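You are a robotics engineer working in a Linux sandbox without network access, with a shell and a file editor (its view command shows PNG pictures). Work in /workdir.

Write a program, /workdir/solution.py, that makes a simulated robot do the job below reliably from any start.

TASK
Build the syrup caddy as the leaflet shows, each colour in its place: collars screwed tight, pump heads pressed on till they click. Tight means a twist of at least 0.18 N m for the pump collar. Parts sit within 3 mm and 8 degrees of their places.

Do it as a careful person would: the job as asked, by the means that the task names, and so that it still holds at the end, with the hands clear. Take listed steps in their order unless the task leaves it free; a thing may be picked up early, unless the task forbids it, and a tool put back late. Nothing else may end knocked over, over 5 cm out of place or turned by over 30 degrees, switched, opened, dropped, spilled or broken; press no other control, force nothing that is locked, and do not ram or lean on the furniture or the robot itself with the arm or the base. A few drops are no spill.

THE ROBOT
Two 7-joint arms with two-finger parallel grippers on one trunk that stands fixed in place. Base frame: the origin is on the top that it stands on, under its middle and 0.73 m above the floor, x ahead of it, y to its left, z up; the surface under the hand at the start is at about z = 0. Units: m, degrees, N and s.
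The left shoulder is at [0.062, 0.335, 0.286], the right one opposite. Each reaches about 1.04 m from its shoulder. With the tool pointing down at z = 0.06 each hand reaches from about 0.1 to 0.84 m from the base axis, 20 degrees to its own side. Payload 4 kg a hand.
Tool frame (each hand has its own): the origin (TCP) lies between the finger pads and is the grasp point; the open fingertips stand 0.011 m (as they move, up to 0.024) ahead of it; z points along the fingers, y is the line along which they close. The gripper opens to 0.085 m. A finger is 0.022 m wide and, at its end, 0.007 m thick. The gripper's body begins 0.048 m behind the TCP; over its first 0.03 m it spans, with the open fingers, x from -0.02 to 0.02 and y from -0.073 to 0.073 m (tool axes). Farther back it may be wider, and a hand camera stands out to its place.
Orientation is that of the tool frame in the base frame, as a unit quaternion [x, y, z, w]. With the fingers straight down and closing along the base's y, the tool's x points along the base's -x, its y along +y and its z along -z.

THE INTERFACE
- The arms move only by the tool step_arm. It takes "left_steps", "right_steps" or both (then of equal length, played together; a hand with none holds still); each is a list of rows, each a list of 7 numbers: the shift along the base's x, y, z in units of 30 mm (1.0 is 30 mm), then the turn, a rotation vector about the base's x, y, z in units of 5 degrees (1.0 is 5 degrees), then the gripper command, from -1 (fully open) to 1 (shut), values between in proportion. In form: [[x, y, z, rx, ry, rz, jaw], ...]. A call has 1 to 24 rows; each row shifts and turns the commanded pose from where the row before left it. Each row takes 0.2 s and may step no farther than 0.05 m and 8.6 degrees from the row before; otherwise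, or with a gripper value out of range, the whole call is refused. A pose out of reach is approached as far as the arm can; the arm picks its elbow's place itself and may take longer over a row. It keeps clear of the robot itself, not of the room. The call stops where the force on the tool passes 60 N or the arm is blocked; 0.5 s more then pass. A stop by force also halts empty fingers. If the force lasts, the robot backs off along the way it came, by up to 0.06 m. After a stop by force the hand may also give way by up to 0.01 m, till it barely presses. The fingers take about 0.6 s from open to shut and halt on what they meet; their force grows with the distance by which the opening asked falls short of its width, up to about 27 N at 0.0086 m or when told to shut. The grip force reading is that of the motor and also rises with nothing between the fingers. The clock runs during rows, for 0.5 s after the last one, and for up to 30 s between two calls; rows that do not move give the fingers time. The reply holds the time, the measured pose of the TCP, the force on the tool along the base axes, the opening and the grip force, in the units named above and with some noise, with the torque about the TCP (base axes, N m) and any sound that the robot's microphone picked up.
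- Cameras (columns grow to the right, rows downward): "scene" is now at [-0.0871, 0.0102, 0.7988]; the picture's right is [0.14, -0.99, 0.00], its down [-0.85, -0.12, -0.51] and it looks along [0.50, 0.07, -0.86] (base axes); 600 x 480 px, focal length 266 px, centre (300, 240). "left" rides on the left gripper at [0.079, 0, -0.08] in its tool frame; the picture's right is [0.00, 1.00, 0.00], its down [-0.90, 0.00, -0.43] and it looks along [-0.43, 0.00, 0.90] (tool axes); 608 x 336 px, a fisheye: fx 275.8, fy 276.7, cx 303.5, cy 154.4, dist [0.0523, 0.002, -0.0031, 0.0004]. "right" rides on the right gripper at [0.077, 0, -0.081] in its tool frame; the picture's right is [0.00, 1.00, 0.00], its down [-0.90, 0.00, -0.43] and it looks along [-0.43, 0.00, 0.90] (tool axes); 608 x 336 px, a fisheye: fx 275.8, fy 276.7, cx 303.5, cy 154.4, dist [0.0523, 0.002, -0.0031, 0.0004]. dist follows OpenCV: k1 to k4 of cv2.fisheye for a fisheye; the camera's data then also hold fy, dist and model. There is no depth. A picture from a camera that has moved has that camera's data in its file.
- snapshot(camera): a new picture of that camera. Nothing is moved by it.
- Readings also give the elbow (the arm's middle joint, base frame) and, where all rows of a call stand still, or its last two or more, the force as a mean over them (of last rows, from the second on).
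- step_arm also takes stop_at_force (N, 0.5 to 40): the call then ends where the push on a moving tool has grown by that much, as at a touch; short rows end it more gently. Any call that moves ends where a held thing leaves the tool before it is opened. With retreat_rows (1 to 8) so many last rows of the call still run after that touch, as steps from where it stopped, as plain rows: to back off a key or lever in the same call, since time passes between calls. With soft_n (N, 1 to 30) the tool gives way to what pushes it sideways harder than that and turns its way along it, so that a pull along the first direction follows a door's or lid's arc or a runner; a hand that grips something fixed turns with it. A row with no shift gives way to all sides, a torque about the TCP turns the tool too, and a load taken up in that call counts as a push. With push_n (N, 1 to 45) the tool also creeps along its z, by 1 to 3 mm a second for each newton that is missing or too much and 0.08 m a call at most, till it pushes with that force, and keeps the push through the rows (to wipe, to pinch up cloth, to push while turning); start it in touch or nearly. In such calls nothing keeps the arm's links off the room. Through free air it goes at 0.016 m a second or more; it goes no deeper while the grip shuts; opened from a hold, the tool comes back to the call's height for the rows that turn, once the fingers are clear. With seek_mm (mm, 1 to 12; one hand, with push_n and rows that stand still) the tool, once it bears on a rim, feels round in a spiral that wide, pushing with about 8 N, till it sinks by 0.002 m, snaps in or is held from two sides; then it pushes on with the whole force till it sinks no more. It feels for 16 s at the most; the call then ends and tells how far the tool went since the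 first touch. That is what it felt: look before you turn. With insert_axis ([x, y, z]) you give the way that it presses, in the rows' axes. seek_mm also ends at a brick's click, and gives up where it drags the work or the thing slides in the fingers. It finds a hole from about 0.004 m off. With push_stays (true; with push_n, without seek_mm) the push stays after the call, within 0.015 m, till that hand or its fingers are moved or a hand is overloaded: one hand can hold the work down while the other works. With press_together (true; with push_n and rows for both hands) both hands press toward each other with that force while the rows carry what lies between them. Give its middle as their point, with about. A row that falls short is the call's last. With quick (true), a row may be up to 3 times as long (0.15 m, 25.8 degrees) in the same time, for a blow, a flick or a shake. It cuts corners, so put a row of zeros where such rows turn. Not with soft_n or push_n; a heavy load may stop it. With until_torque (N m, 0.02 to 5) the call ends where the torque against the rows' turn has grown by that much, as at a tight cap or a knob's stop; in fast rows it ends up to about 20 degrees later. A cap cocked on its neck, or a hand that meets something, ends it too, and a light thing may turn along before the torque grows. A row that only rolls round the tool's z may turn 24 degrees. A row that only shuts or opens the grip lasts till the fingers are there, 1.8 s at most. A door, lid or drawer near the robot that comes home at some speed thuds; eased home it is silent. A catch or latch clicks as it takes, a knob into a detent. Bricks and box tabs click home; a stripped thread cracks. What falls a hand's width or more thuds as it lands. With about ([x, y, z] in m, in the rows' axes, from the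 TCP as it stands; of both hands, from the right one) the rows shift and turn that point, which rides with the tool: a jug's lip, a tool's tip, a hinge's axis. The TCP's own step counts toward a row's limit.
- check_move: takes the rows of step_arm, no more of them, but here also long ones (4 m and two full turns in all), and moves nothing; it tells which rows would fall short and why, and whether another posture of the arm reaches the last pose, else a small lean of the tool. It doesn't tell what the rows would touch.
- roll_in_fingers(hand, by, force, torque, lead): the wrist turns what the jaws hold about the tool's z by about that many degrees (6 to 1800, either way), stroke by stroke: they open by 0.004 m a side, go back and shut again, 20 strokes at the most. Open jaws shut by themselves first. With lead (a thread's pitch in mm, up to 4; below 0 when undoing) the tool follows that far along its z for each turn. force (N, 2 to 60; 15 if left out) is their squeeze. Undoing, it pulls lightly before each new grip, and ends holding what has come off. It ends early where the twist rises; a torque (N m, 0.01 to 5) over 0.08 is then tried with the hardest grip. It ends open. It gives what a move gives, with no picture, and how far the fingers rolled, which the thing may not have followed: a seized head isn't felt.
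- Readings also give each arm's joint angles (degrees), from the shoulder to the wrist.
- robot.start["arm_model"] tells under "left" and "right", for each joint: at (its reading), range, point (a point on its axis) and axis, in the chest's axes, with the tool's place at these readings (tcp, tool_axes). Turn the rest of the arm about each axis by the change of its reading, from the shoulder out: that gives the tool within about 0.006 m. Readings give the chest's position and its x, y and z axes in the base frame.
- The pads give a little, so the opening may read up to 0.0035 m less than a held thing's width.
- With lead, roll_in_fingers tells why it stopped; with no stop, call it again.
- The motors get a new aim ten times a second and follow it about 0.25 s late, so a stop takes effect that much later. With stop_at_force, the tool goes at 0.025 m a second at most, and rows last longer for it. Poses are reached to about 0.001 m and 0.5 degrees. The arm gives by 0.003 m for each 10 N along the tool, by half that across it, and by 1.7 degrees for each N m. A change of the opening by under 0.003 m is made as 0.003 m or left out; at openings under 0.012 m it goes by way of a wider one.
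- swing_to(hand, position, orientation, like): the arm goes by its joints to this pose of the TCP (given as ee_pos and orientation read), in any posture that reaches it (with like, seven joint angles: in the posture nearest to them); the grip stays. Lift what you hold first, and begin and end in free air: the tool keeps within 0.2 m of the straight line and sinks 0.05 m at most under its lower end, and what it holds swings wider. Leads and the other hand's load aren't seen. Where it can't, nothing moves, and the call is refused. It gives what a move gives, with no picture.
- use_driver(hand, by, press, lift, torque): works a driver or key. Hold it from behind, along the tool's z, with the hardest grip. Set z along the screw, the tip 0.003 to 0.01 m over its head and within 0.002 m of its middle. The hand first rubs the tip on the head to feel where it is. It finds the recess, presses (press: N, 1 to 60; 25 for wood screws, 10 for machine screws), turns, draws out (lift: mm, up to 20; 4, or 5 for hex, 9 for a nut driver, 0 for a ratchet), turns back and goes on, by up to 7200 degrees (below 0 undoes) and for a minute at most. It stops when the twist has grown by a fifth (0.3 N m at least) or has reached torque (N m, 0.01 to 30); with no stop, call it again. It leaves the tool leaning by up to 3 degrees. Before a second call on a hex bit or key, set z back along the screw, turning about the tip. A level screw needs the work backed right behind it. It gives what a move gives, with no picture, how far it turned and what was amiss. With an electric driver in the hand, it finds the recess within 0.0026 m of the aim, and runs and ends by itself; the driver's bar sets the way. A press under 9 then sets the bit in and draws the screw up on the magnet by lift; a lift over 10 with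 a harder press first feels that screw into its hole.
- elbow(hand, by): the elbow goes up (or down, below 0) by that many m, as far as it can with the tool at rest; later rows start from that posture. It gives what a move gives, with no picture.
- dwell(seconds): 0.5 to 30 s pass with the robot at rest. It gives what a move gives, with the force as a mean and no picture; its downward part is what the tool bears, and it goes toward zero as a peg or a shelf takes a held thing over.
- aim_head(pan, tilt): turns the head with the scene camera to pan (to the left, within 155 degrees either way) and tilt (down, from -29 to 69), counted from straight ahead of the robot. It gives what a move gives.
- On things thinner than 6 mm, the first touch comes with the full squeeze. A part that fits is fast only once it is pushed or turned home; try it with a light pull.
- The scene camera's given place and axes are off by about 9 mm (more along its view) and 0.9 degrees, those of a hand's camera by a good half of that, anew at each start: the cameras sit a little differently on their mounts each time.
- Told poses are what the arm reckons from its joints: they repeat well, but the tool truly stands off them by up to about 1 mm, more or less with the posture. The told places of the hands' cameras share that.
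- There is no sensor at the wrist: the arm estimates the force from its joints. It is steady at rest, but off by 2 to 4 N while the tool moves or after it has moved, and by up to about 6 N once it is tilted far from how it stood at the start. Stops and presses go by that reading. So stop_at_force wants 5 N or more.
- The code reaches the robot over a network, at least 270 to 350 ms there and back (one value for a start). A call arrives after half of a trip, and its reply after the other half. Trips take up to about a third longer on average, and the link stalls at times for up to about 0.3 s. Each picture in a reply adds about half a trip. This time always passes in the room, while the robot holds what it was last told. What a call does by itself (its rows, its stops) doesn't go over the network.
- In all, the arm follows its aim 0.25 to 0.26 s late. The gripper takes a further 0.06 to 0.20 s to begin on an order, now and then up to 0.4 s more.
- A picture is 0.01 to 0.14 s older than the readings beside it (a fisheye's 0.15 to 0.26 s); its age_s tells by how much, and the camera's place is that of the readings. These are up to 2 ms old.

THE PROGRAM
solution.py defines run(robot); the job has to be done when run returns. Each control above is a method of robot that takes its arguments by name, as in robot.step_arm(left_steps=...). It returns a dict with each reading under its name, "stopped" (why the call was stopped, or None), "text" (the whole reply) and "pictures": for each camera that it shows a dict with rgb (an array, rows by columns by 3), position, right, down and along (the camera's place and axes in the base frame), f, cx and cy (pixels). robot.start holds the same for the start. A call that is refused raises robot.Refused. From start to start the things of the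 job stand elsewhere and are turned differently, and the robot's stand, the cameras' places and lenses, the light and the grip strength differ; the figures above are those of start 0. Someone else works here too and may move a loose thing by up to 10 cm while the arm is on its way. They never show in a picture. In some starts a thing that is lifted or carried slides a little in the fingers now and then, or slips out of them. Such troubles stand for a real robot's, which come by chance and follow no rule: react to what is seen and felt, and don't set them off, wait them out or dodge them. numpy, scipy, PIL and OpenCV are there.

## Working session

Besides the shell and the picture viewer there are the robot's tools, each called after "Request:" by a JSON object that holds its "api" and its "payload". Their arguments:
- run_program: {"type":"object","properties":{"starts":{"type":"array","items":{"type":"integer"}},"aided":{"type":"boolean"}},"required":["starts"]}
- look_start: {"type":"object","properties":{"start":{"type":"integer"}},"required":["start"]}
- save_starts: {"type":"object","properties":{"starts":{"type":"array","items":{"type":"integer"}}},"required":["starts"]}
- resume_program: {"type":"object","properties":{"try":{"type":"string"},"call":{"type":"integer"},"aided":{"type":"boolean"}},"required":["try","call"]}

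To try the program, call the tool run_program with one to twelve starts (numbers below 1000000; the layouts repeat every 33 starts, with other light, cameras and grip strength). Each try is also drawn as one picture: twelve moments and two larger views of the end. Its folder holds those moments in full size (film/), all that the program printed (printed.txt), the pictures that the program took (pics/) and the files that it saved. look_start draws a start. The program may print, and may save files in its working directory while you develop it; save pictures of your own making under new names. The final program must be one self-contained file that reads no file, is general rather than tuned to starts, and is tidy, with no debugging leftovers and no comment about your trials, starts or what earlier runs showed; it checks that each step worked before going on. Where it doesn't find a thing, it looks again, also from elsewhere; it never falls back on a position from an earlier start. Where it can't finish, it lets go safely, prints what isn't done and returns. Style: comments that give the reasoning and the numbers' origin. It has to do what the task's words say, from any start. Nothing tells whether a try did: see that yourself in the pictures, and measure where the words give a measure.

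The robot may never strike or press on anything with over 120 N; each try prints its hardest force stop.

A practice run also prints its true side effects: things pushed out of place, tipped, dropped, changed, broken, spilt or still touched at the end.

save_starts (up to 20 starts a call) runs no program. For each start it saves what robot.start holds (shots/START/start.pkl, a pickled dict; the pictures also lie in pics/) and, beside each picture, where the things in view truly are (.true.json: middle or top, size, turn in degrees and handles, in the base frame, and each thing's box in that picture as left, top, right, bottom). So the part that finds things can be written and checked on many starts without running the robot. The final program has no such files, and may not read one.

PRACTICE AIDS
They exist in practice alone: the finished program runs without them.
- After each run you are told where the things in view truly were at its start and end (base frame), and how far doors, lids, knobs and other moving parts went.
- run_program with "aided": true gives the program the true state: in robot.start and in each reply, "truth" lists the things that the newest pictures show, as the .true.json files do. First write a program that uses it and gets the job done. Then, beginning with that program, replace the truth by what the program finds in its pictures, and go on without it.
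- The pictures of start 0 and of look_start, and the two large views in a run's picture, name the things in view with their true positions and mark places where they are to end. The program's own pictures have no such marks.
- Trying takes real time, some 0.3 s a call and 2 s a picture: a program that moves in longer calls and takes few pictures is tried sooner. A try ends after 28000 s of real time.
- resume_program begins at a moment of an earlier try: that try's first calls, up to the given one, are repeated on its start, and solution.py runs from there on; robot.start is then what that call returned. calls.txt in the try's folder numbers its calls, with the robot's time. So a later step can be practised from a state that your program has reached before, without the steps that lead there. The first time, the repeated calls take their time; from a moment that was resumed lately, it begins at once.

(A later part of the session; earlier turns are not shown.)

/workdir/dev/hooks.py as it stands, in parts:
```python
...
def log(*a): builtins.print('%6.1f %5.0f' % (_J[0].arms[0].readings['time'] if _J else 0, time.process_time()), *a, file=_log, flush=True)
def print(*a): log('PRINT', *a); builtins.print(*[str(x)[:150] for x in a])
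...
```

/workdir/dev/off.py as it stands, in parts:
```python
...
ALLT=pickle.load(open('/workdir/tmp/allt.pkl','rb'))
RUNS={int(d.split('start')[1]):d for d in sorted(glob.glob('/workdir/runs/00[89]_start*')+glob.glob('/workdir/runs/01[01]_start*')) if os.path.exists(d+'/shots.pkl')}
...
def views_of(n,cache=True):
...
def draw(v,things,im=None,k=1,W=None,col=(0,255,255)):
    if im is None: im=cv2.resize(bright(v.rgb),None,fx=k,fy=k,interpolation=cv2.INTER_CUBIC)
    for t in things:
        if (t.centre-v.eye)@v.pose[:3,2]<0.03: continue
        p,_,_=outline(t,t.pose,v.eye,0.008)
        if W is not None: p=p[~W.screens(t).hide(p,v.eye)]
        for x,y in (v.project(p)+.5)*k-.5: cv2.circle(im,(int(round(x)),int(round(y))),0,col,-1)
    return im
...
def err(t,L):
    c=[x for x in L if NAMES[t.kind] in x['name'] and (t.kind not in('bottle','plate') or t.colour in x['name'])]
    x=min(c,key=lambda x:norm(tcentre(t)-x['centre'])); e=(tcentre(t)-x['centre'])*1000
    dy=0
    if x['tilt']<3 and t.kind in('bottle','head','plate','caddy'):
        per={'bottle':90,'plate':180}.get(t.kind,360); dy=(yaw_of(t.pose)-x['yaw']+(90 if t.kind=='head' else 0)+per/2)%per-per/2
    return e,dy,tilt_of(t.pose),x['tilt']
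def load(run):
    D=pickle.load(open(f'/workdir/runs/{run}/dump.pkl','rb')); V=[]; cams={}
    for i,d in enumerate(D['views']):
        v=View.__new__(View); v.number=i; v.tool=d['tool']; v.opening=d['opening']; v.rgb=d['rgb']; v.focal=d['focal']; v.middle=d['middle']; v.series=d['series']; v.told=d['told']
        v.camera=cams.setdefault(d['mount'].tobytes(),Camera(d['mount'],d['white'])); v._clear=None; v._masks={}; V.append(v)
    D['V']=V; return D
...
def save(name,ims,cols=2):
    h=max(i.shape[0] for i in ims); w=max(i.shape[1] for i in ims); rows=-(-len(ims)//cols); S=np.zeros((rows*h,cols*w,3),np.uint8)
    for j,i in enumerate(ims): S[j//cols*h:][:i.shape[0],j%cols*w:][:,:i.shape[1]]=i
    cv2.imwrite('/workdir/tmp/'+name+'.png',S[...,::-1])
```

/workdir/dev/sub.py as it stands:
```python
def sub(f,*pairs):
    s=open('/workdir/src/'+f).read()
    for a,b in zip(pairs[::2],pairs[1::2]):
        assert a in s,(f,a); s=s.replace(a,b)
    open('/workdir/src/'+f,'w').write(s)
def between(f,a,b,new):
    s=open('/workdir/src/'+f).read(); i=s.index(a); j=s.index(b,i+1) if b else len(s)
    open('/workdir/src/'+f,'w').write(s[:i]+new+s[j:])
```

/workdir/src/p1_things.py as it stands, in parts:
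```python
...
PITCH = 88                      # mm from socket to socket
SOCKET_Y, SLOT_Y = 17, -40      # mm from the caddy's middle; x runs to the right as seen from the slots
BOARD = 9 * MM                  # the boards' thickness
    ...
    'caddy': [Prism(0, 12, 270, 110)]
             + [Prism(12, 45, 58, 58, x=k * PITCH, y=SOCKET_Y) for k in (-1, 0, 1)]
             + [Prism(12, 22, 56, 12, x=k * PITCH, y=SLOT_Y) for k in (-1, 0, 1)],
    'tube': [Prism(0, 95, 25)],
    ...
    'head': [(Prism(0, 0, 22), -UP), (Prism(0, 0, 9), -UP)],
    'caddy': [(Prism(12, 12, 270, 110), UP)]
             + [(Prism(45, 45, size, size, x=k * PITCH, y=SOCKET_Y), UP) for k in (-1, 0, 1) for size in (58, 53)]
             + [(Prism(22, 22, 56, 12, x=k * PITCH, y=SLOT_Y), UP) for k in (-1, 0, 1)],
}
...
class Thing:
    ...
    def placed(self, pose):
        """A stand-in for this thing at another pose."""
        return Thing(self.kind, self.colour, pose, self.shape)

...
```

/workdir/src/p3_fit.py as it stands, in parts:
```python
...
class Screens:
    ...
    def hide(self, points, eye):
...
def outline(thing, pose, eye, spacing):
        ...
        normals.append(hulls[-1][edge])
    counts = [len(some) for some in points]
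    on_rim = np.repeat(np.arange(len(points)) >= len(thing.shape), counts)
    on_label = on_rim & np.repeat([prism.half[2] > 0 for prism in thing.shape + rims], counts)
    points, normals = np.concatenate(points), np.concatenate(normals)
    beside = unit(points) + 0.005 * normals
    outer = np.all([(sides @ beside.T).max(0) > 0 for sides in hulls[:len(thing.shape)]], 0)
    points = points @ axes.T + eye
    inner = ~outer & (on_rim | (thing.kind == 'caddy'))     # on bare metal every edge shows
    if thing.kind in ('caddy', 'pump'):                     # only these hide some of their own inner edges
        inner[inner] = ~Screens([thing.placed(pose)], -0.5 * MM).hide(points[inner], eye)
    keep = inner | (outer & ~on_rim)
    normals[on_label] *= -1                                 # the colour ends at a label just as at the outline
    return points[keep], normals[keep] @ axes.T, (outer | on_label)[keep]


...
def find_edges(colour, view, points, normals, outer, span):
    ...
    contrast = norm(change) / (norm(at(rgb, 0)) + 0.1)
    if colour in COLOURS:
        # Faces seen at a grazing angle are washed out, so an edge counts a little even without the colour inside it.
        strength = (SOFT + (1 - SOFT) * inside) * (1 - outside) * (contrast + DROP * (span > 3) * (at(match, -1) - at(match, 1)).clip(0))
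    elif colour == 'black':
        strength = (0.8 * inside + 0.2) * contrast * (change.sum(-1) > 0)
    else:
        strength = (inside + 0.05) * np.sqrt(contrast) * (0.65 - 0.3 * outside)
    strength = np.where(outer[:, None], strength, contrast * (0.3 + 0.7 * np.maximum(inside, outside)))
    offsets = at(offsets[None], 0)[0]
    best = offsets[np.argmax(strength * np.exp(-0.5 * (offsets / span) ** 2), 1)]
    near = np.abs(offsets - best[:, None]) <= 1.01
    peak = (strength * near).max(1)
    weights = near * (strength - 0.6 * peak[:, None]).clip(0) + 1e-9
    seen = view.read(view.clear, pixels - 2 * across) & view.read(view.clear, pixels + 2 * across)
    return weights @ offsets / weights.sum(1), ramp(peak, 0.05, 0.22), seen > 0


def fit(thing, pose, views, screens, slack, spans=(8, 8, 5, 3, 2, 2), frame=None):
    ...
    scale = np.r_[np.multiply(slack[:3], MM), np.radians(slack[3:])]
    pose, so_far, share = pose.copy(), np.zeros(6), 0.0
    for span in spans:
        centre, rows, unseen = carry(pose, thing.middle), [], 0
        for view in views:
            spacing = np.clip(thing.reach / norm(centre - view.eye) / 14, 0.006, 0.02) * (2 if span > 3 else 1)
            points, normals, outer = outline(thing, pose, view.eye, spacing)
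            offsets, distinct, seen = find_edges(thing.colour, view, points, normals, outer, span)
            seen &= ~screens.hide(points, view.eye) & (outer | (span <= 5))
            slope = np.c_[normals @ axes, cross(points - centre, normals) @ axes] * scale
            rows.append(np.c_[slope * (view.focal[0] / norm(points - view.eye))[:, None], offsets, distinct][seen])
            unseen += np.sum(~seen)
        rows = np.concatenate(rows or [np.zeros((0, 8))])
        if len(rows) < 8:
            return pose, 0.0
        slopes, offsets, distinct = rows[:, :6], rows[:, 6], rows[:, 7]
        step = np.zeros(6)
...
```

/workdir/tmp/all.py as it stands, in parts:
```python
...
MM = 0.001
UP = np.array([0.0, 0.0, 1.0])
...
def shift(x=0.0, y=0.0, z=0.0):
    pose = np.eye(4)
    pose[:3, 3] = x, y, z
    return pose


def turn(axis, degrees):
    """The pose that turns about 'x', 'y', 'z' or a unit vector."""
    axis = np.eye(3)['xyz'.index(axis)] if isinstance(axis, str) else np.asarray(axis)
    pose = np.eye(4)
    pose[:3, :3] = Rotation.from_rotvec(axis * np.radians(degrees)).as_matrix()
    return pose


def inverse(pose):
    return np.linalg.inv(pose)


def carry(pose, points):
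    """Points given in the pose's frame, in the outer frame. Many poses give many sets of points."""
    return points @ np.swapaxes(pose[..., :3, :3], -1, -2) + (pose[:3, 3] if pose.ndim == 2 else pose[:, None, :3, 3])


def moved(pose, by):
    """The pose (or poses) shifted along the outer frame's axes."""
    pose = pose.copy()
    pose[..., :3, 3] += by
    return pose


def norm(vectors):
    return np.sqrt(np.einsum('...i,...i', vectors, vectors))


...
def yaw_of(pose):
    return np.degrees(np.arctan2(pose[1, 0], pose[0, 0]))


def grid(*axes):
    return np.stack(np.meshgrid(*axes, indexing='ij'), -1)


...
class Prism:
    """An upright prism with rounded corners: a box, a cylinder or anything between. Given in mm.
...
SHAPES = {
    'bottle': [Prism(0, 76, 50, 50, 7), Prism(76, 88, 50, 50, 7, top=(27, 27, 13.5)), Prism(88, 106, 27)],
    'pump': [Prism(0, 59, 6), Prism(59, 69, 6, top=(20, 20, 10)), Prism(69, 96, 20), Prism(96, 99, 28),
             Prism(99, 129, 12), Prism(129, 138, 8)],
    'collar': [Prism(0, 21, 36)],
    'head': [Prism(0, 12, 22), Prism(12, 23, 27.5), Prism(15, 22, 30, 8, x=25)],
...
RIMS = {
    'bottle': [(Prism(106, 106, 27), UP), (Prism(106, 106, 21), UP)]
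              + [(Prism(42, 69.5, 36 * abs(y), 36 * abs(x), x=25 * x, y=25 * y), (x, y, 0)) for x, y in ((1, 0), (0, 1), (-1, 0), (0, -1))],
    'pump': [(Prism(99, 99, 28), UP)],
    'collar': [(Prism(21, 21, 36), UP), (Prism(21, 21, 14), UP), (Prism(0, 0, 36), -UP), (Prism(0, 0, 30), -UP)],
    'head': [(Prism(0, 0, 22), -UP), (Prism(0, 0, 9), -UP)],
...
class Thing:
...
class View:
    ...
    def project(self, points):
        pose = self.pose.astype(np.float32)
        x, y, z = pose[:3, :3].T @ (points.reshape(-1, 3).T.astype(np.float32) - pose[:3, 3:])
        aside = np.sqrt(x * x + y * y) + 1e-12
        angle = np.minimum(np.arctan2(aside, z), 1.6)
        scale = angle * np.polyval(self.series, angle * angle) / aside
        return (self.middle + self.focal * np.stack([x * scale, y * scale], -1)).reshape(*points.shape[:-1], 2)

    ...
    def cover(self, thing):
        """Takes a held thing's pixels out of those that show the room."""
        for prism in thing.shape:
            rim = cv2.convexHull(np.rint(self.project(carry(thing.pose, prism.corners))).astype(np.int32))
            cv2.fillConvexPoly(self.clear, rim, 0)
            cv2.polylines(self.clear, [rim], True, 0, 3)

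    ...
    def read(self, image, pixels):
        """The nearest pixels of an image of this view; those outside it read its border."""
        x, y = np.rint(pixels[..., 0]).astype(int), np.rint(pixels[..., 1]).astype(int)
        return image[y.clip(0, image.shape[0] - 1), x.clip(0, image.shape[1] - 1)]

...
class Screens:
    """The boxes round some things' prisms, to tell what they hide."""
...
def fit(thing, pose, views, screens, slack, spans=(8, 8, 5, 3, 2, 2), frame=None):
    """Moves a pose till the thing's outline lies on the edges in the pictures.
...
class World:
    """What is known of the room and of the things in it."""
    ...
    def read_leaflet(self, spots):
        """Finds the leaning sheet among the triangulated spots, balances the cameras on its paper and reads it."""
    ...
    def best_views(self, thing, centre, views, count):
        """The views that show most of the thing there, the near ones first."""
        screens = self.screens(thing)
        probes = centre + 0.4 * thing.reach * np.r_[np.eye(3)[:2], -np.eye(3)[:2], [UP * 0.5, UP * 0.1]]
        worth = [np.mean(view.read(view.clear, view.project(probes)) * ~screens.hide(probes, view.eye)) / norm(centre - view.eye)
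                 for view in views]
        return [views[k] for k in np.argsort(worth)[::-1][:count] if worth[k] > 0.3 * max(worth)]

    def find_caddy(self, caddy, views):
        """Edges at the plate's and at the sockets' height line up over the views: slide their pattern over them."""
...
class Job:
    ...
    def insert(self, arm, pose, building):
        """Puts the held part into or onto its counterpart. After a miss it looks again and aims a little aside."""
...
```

View /workdir/tmp/a.png

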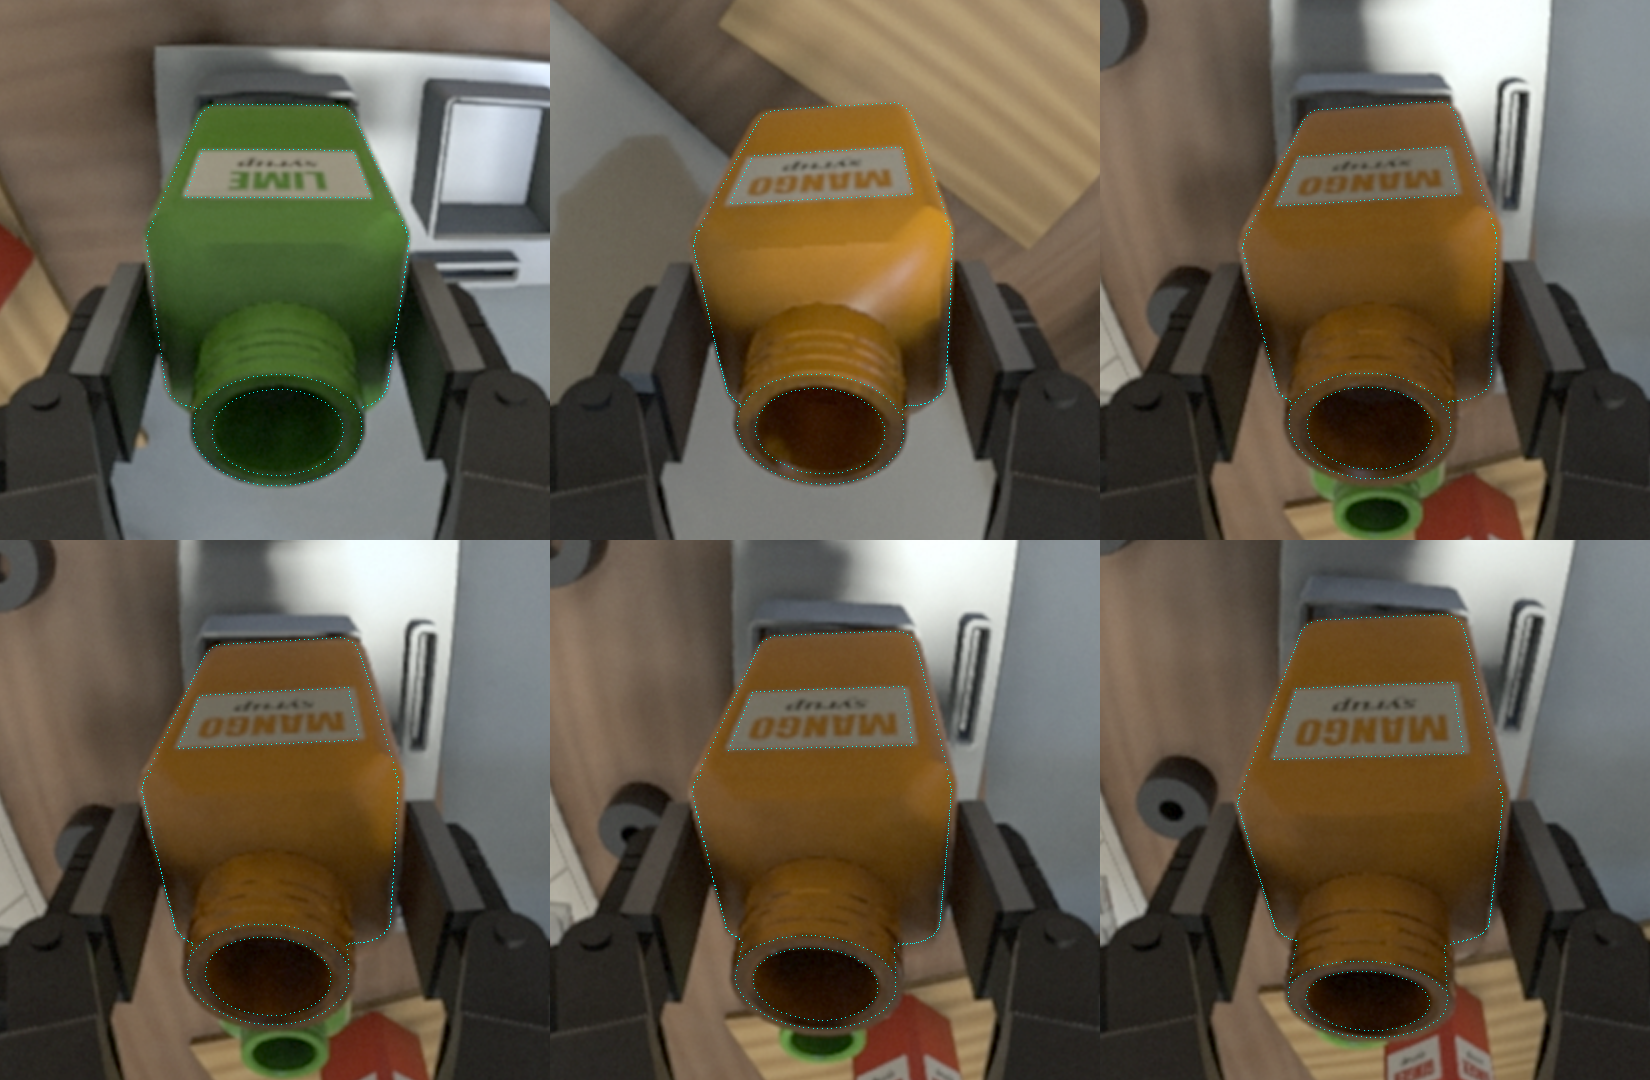

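```bash
cd /workdir; tail -15 src/p3_fit.py | head -5; rm -f tmp/*.png; cat > tmp/a.py <<'EOF'
import sys; sys.path.insert(0,'/workdir/dev')
from off import *
D=load('010_start0'); ims=[]
print([x for x in ALLT[0] if 'caddy' in x['name']])
t=Thing('caddy','metal',shift(.3368,.0640,0)@turn('z',-98.7))
for n,box in [(20,(380,50,608,220)),(31,(220,0,448,170)),(21,(380,50,608,220))]:
    v=D['V'][n]; k=4
    a=cv2.resize(v.rgb,None,fx=k,fy=k,interpolation=cv2.INTER_CUBIC)
    b=draw(v,[t],a.copy(),k,col=(255,0,255))
    ims+=[i[box[1]*k:box[3]*k,box[0]*k:box[2]*k] for i in (a,b)]
save('a',ims[:4],2)
EOF
OMP_NUM_THREADS=1 python3 tmp/a.py
```

```text
        spin = Rotation.from_rotvec(axes @ (step * scale)[3:]).as_matrix()
        pose[:3, :3], pose[:3, 3] = spin @ pose[:3, :3], spin @ (pose[:3, 3] - centre) + centre + axes @ (step * scale)[:3]
    return pose, share


[{'name': 'syrup caddy', 'centre': [0.337, 0.064, 0.023], 'size': [0.27, 0.11, 0.045], 'yaw': -99.0, 'tilt': 0, 'foot_top_z': [0.0, 0.045], 'box': [536, -29, 633, 94]}]
```

View /workdir/tmp/a.png

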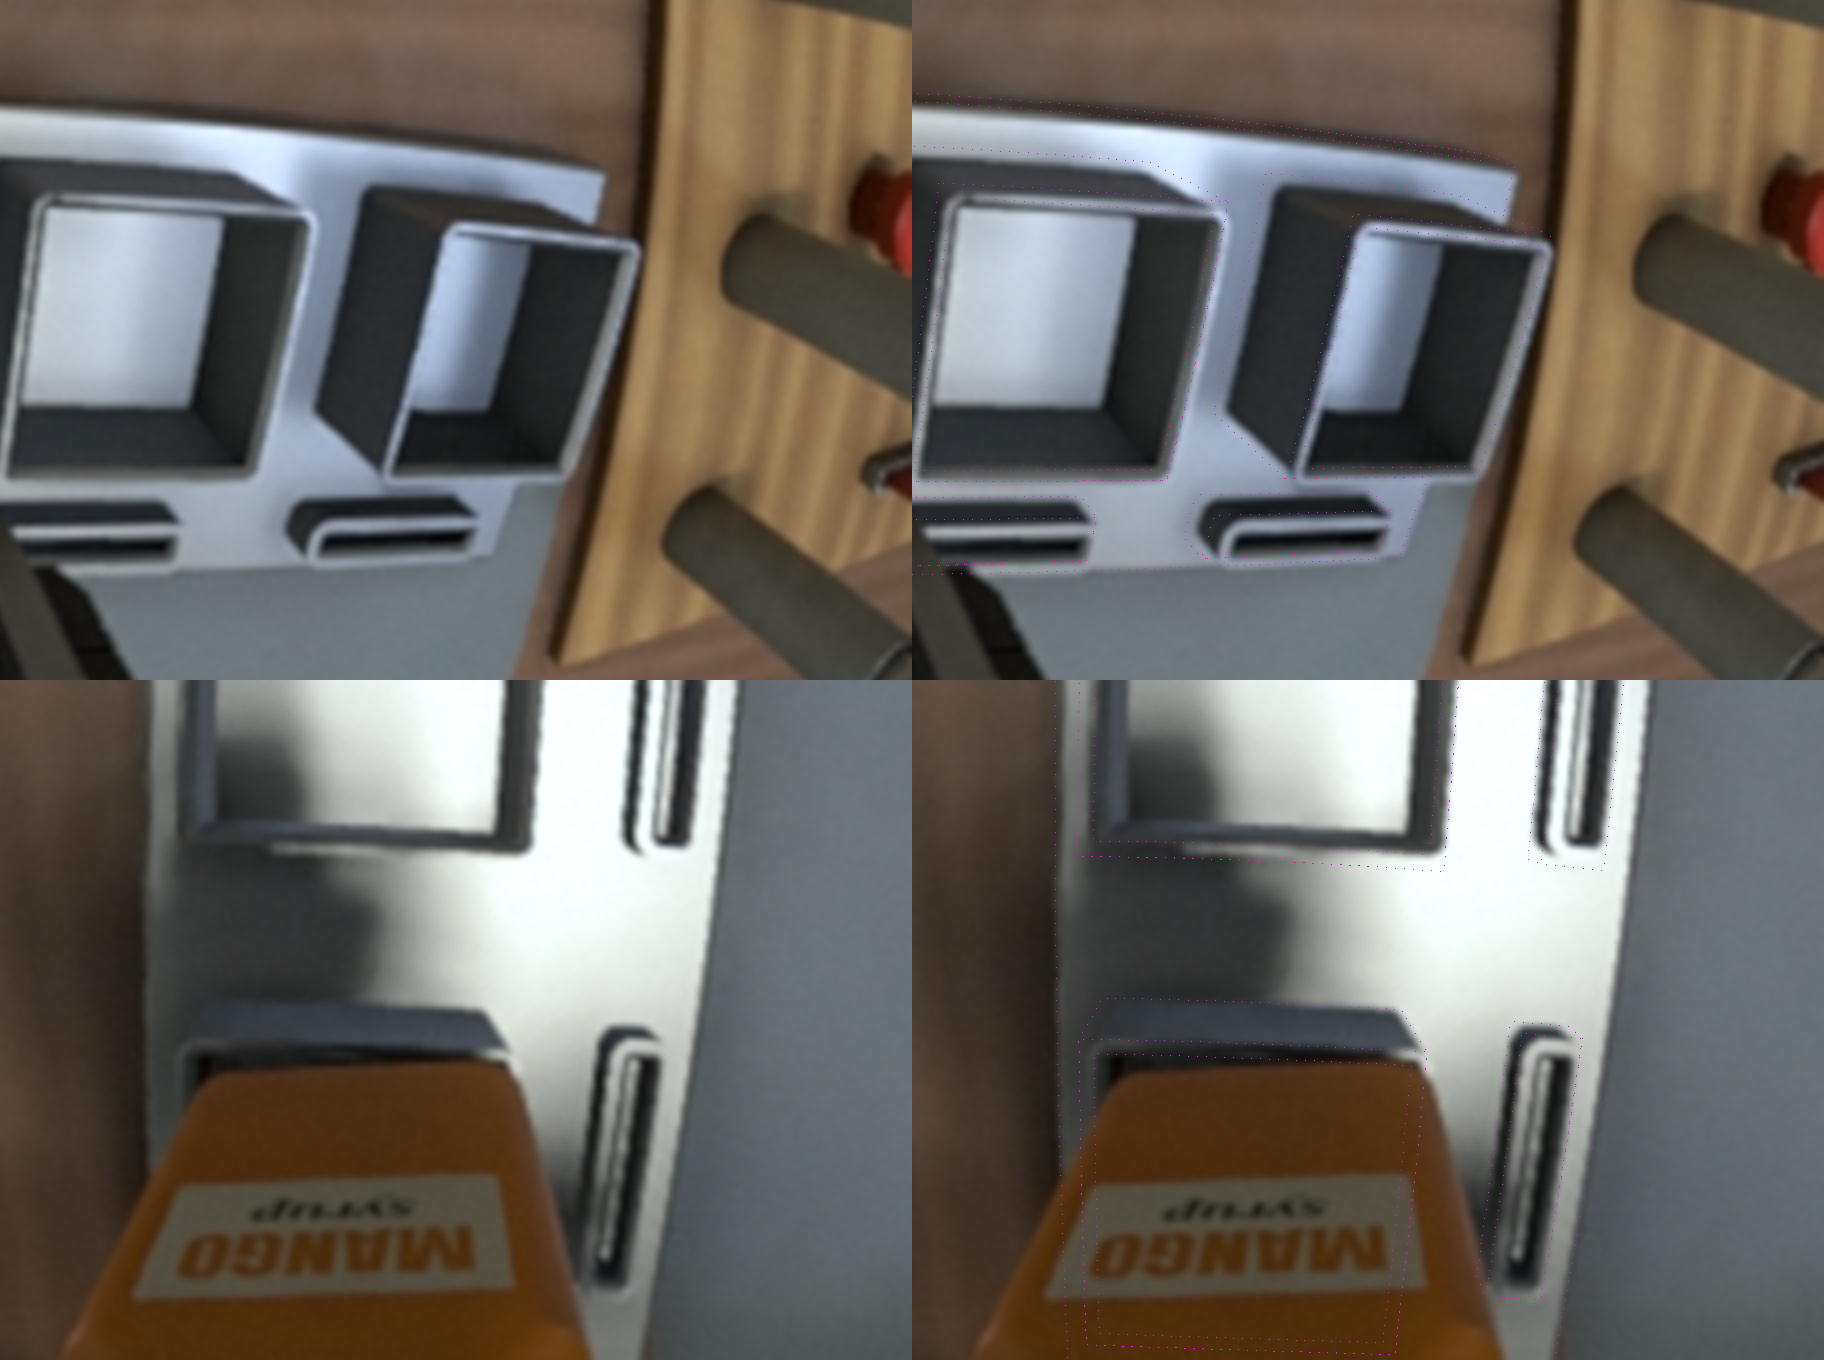

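```bash
cd /workdir; cat > tmp/a.py <<'EOF'
import sys; sys.path.insert(0,'/workdir/dev')
from off import *
S=[]
for n in sorted(RUNS):
    V,sp=views_of(n); W=World(); W.views=V; W.read_leaflet(sp); x=[x for x in ALLT[n] if 'caddy' in x['name']][0]
    t=Thing('caddy','metal',shift(*x['centre'][:2])@turn('z',x['yaw']))
    for cam in {id(v.camera):v.camera for v in V}.values():
        vs=W.best_views(t,t.centre,[v for v in V if v.camera is cam],3); S.append([vs,t.pose])
S=S[int(sys.argv[1])::2]
def model(p):
    so,sr,sz,si,pz,sy,lw,ld,lr,lz,ly,iw,idp,L,Wd=p.values()
    M.SHAPES['caddy']=[Prism(0,pz,L,Wd)]+[Prism(pz,sz,so,so,sr,x=k*88,y=sy) for k in(-1,0,1)]+[Prism(pz,lz,lw,ld,lr,x=k*88,y=ly) for k in(-1,0,1)]
    M.RIMS['caddy']=[(Prism(pz,pz,L,Wd),UP)]+[(r,UP) for k in(-1,0,1) for r in (Prism(sz,sz,so,so,sr,x=k*88,y=sy),Prism(sz,sz,si,si,x=k*88,y=sy),Prism(lz,lz,lw,ld,lr,x=k*88,y=ly),Prism(lz,lz,iw,idp,x=k*88,y=ly))]
    return Thing('caddy','metal')
def score(p,keep=False):
    t=model(p); r=[]
    for s in S:
        q,sh=fit(t,s[1],s[0],Screens([]),(3,3,1,.2,.2,1),(3,2,2) if keep else (2,)); r.append(sh)
        if keep: s[1]=q
    return np.mean(r)
p=dict(so=56,sr=2,sz=45,si=52,pz=12,sy=17,lw=53,ld=10,lr=2,lz=22,ly=-40,iw=48,idp=5,L=270,Wd=110)
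for it,st in enumerate((1,.5,.5)):
    best=score(p,True); best=score(p)
    for k in p:
        for d in (st,-st):
            ok=False
            while True:
                q=dict(p); q[k]+=d
                if k in('sr','lr') and not 0<q[k]<4.5: break
                s=score(q)
                if s>best: best,p,ok=s,q,True
                else: break
            if ok: break
    print(best,p,flush=True)
print('z',np.round([s[1][2,3]*1000 for s in S],1))
EOF
export OMP_NUM_THREADS=1; python3 tmp/a.py 0 > tmp/o1 & python3 tmp/a.py 1 > tmp/o2; wait; cat tmp/o1 tmp/o2
```

```text
0.6961026301518436 {'so': 52, 'sr': 3, 'sz': 46, 'si': 52, 'pz': 13, 'sy': 16, 'lw': 50, 'ld': 8, 'lr': 4, 'lz': 23, 'ly': -40, 'iw': 50, 'idp': 8, 'L': 270, 'Wd': 109}
0.7088686316850613 {'so': 52.5, 'sr': 3, 'sz': 46.5, 'si': 51.5, 'pz': 13, 'sy': 15.5, 'lw': 49.0, 'ld': 8, 'lr': 4, 'lz': 22.5, 'ly': -40, 'iw': 50, 'idp': 8, 'L': 270, 'Wd': 109}
0.7106526924871093 {'so': 52.5, 'sr': 3, 'sz': 47.0, 'si': 51.5, 'pz': 13.5, 'sy': 15.5, 'lw': 49.0, 'ld': 8, 'lr': 4, 'lz': 22.5, 'ly': -40, 'iw': 50, 'idp': 8, 'L': 270, 'Wd': 109}
z [-0.8 -1.1 -1.  -1.1 -0.9 -0.6 -3.  -1.3 -1.4 -0.9 -1.3 -1.1 -0.4 -0.2
 -1.2 -1.3]
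0.7147244805975718 {'so': 53, 'sr': 4, 'sz': 46, 'si': 52, 'pz': 13, 'sy': 16, 'lw': 50, 'ld': 8, 'lr': 4, 'lz': 24, 'ly': -40, 'iw': 47, 'idp': 8, 'L': 270, 'Wd': 109}
0.7313274052498728 {'so': 53, 'sr': 3.0, 'sz': 47.0, 'si': 52, 'pz': 13.5, 'sy': 16, 'lw': 50, 'ld': 8, 'lr': 4, 'lz': 23.5, 'ly': -40, 'iw': 47.5, 'idp': 7.5, 'L': 270, 'Wd': 108.5}
0.7337523281083227 {'so': 53, 'sr': 3.5, 'sz': 47.5, 'si': 52, 'pz': 14.0, 'sy': 16, 'lw': 50.5, 'ld': 8, 'lr': 4, 'lz': 24.0, 'ly': -40, 'iw': 49.5, 'idp': 7.5, 'L': 269.5, 'Wd': 108.5}
z [-2.6 -2.2 -3.6 -0.7 -0.6 -2.8 -2.5 -1.1 -2.1 -2.  -2.1 -0.3 -1.6 -2.4
 -2.4 -1. ]
```

```bash
cd /workdir; cat > tmp/a.py <<'EOF'
import sys; sys.path.insert(0,'/workdir/dev')
from off import *
S=[]
M.SHAPES['caddy']=[Prism(0,12,270,110)]+[Prism(12,45,55,55,2,x=k*88,y=16) for k in(-1,0,1)]+[Prism(12,22,52,9,2,x=k*88,y=-40) for k in(-1,0,1)]
M.RIMS['caddy']=[(Prism(12,12,270,110),UP)]+[(r,UP) for k in(-1,0,1) for r in (Prism(45,45,52.5,52.5,x=k*88,y=16),)]
for n in sorted(RUNS):
    V,sp=views_of(n); W=World(); W.views=V; W.read_leaflet(sp); x=[x for x in ALLT[n] if 'caddy' in x['name']][0]
    t=Thing('caddy','metal',shift(*x['centre'][:2])@turn('z',x['yaw']))
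    for cam in {id(v.camera):v.camera for v in V}.values():
        vs=W.best_views(t,t.centre,[v for v in V if v.camera is cam],8); q,sh=fit(t,t.pose,vs,Screens([]),(3,3,1,.2,.2,1),(3,2,2)); S.append([vs,q])
print(np.round([s[1][2,3]*1000 for s in S],1))
ims=[]
for z,(y0,y1) in ((12,(-62,62)),(22,(-52,-28)),(45,(-18,50))):
  us=np.arange(-48,48.01,.125); ws=np.arange(y1,y0,-.125); G=grid(ws,us,[z])[:,:,0][...,[1,0,2]]; acc=0;cnt=0;acc2=0
  for vs,q in S:
    for v in vs:
      for k in(-1,0,1):
        P=carry(q,((G+(88*k,0,0))*MM).reshape(-1,3)).reshape(G.shape); d=norm(P[len(P)//2,P.shape[1]//2]-v.eye)
        if d>.30: continue
        px=v.project(P).astype(np.float32); ok=v.read(v.clear,px)
        L=cv2.remap(np.log(v.rgb.astype(np.float32).mean(2)+15),px,None,cv2.INTER_CUBIC); g=np.hypot(*np.gradient(cv2.GaussianBlur(L,(0,0),1.5)))
        acc=acc+L*ok; acc2=acc2+g*ok; cnt=cnt+ok.astype(float)
  row=[]
  for A in (acc/cnt,acc2/cnt):
    A=(A-A.min())/np.ptp(A); im=np.dstack([A*255]*3).astype(np.uint8)
    for u in range(-40,41,10): im[:8,int((u+48)*8)]=(255,0,0)
    for w in range(-60,61,10):
        if y0<w<y1: im[int((y1-w)*8),:8]=(255,0,0)
    row.append(im)
  ims.append(np.hstack(row)); A=acc2/cnt
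  def pk(pr,ax): return [(round(float(ax[i]),1),round(float(pr[i]*1000))) for i in range(1,len(pr)-1) if pr[i]>pr[i-1] and pr[i]>pr[i+1] and pr[i]>.35*pr.max()]
  print(z,'y',pk(A[:,260:500].mean(1),ws))
  for yy,h in ((16,15),(-40,1.2)):
    if y0<yy<y1: print(z,'x at',yy,pk(A[abs(ws-yy)<h].mean(0),us))
cv2.imwrite('tmp/a.png',np.vstack(ims)[...,::-1])
EOF
OMP_NUM_THREADS=1 python3 tmp/a.py
```

```text
[-1.  -1.  -0.6 -0.9 -0.3 -2.  -0.6 -0.7 -0.1 -0.3 -0.6 -1.1 -1.8 -1.2
 -0.9 -0.6 -0.3 -1.1 -1.1 -1.  -0.6 -1.7 -0.7 -0.  -0.8 -0.4 -0.4 -1.1
 -0.8 -1.3 -1.1 -0.4]
12 y []
12 x at 16 [(-40.6, 11), (-35.8, 11), (-27.0, 28), (22.2, 13), (23.9, 11), (26.4, 26), (33.5, 12), (36.4, 13)]
12 x at -40 []
22 y [(-36.0, 46), (-37.8, 47), (-42.0, 34), (-43.8, 41)]
22 x at -40 [(-24.8, 61), (-23.1, 44), (-20.6, 31), (23.2, 74), (24.2, 47), (25.2, 73), (45.1, 26)]
45 y [(45.5, 22), (43.2, 20), (41.4, 18), (-9.6, 30), (-11.0, 42), (-12.8, 34), (-15.8, 19)]
45 x at 16 [(-28.5, 27), (-27.2, 29), (25.5, 25), (27.2, 28)]/workdir/tmp/a.py:24: RuntimeWarning: invalid value encountered in divide
  for A in (acc/cnt,acc2/cnt):
/workdir/tmp/a.py:25: RuntimeWarning: invalid value encountered in cast
  A=(A-A.min())/np.ptp(A); im=np.dstack([A*255]*3).astype(np.uint8)
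/workdir/tmp/a.py:30: RuntimeWarning: invalid value encountered in divide
  ims.append(np.hstack(row)); A=acc2/cnt
```

View /workdir/tmp/a.png

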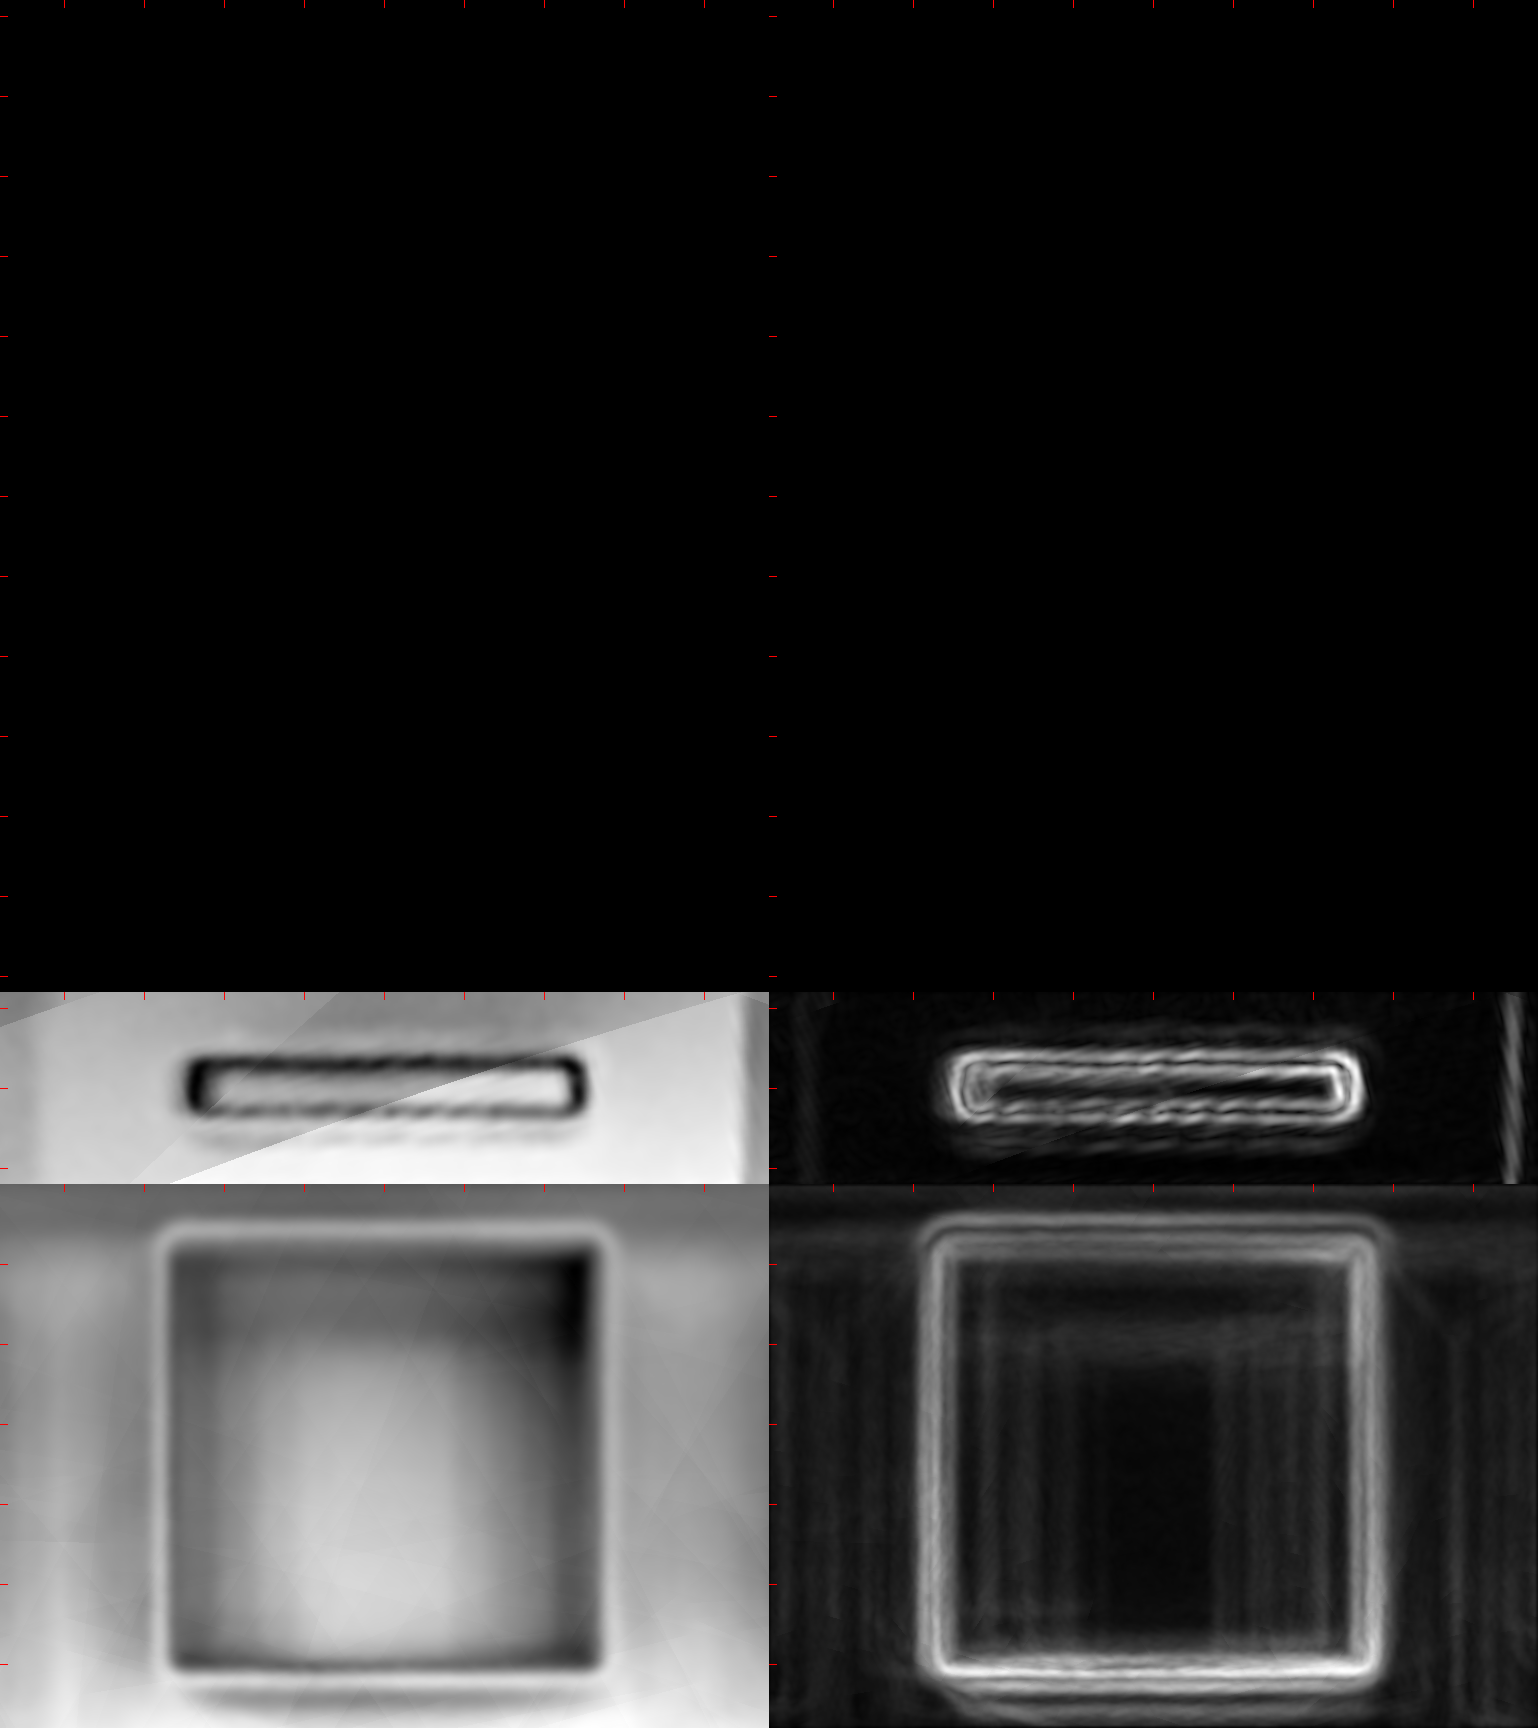

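```bash
cd /workdir; cat > tmp/e.py <<'EOF'
import sys; sys.path.insert(0,'/workdir/dev')
from sub import *
sub('p1_things.py',"SOCKET_Y, SLOT_Y = 17, -40 ","SOCKET_Y, SLOT_Y = 16, -40 ",
"Prism(12, 45, 58, 58, x=k","Prism(12, 45, 56.5, 56.5, 2, x=k","Prism(12, 22, 56, 12, x=k","Prism(12, 22, 52.5, 10.5, 2, x=k",
"""             + [(Prism(45, 45, size, size, x=k * PITCH, y=SOCKET_Y), UP) for k in (-1, 0, 1) for size in (58, 53)]
             + [(Prism(22, 22, 56, 12, x=k * PITCH, y=SLOT_Y), UP) for k in (-1, 0, 1)],""",
"""             + [(Prism(45, 45, 54, 54, x=k * PITCH, y=SOCKET_Y), UP) for k in (-1, 0, 1)]
             + [(Prism(22, 22, 50, 8, x=k * PITCH, y=SLOT_Y), UP) for k in (-1, 0, 1)],""",
"""    'caddy': [(Prism(12, 12, 270, 110), UP)]
             + [(Prism(45""","""    'caddy': [(Prism(12, 12, 270, 110), UP)]
             + [(Prism(45""")
sub('p3_fit.py',"""    inner = ~outer & (on_rim | (thing.kind == 'caddy'))     # on bare metal every edge shows
    if thing.kind in ('caddy', 'pump'):                     # only these hide some of their own inner edges
        inner[inner] = ~Screens([thing.placed(pose)], -0.5 * MM).hide(points[inner], eye)
    keep = inner | (outer & ~on_rim)
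    normals[on_label] *= -1                                 # the colour ends at a label just as at the outline
    return points[keep], normals[keep] @ axes.T, (outer | on_label)[keep]
""","""    keep = outer != on_rim
    if thing.kind == 'caddy':
        # Walls and mouths are darker than the faces that look up, so all normals are to point from dark to light.
        owner, height = np.repeat(np.arange(len(counts)), counts), carry(inverse(pose), points)[:, 2]
        tops = np.array([prism.corners[-1, 2] for prism in thing.shape + rims])
        keep, on_label = on_rim | ((owner > 0) & (height < tops[owner] - MM)), owner == len(thing.shape)
        outer[:] = False
    if thing.kind in ('caddy', 'pump'):     # only these hide some of their own inner edges
        keep[keep & ~outer] = ~Screens([thing.placed(pose)], -0.8 * MM).hide(points[keep & ~outer], eye)
    normals[on_label] *= -1                 # the colour ends at a label just as at the outline
    return points[keep], normals[keep] @ axes.T, (outer | on_label)[keep]
""",
"""    strength = np.where(outer[:, None], strength, contrast * (0.3 + 0.7 * np.maximum(inside, outside)))
""","""    strength = np.where(outer[:, None], strength, contrast * (0.3 + 0.7 * np.maximum(inside, outside)))
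    if colour == 'metal':
        strength = (0.3 + 0.7 * outside) * contrast * (change.sum(-1) > 0)
""","& (outer | (span <= 5))","& (outer | (span <= 5) | (thing.kind == 'caddy'))")
EOF
python3 tmp/e.py; cat > tmp/a.py <<'EOF'
import sys; sys.path.insert(0,'/workdir/dev')
from off import *
D=load('010_start0'); ims=[]; R=[]
t=Thing('caddy','metal',shift(.3368,.0640,0)@turn('z',-98.7))
others=[Thing(*x) for x in D['things'] if x[1] and x[0]!='caddy' and x[1]!='mango']
for n in range(20,len(D['V']),2):
    if n==22: continue
    v=D['V'][n]; f=[f for f in D['fits'] if f[0]==n and f[1]=='bottle']; b=Thing('bottle',f[0][2],max(f,key=lambda f:f[5])[4]); v.cover(b)
    r=[]
    for d in ((2,2),(-2,-2)):
        p,s=fit(t,moved(t.pose,(d[0]*MM,d[1]*MM,0)),[v],Screens(others if n>20 else []),(3,3,.3,.1,.1,1.5),(5,3,2,1.5,1.5)); r+=[*((p-t.pose)[:2,3]*1000),yaw_of(p)+98.7,s]
    R.append(r)
print(np.round(R,2))
E=[]
for n in sorted(RUNS):
    V,sp=views_of(n); W=World(); W.views=V; W.read_leaflet(sp); c=Thing('caddy','metal'); c.pose,sh=W.find_caddy(c,V); e,dy,_,_=err(c,ALLT[n]); E.append([n,*e,dy,sh])
np.set_printoptions(suppress=True); print(np.round(E,2))
EOF
OMP_NUM_THREADS=1 python3 tmp/a.py
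```

```text
[[-0.87 -1.13 -0.13  0.64 -0.96 -1.4  -0.12  0.64]
 [ 0.29 -0.28 -0.27  0.57  0.18 -0.38 -0.2   0.56]
 [ 0.15 -0.73 -0.28  0.58  0.08 -0.78 -0.23  0.57]
 [ 0.1  -0.33 -0.3   0.55  0.02 -0.54 -0.28  0.55]
 [ 0.55 -0.7  -0.31  0.52  0.38 -0.92 -0.22  0.52]
 [ 0.55 -0.62 -0.39  0.54  0.42 -0.76 -0.32  0.54]
 [ 0.17 -0.32 -0.45  0.5   0.07 -0.42 -0.38  0.5 ]
 [ 0.54 -0.46 -0.51  0.5   0.31 -0.73 -0.34  0.5 ]
 [ 0.1  -0.41 -0.42  0.53  0.01 -0.47 -0.37  0.53]
 [-0.02 -0.35 -0.38  0.55 -0.14 -0.4  -0.3   0.54]
 [-0.03 -0.69 -0.35  0.56 -0.22 -0.82 -0.22  0.55]
 [-0.14 -0.44 -0.25  0.52 -0.37 -0.94 -0.15  0.52]
 [-0.07 -0.54 -0.33  0.55 -0.31 -0.68 -0.16  0.55]
 [ 0.11 -0.71 -0.24  0.54 -0.05 -0.83 -0.14  0.54]
 [-0.12 -0.57 -0.19  0.58 -0.27 -0.63 -0.1   0.57]
 [-0.11 -0.46 -0.08  0.62 -0.21 -0.49 -0.02  0.62]
 [-0.48 -0.66 -0.08  0.61 -0.59 -0.89 -0.09  0.61]
 [-0.66 -0.87 -0.1   0.64 -0.72 -0.97 -0.11  0.64]
 [-0.67 -0.64 -0.12  0.63 -0.73 -0.77 -0.13  0.62]]
[[   0.    293.4   139.3    -0.52  -81.61    0.38]
 [   1.     -0.64   -0.     -0.51   -0.19    0.58]
 [   2.     -0.06   -0.79   -1.32    0.1     0.56]
 [   4.    197.66   74.23   -1.04  176.14    0.34]
 [   5.     -0.37    0.4    -0.34   -0.7     0.57]
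 [   6.    226.72  -83.97   -0.69 -172.07    0.28]
 [   8.    229.72   64.15   -0.97  177.88    0.35]
 [  11.     99.31  -24.67   -0.49    0.36    0.12]
 [  12.    204.     61.95   -1.3   177.12    0.37]
 [  13.      0.61   -0.05   -0.92    0.22    0.58]
 [  15.     -0.39    0.18   -1.28    0.14    0.59]
 [  20.      1.63    0.3    -0.84   -0.39    0.58]
 [  24.      1.7    -1.21   -0.57    0.13    0.61]
 [  27.    209.31  -84.64   -1.03   25.93    0.31]
 [  29.    205.98   81.43   -1.1  -179.08    0.35]
 [  30.     -0.79   -0.58   -0.47   -0.17    0.58]]
```

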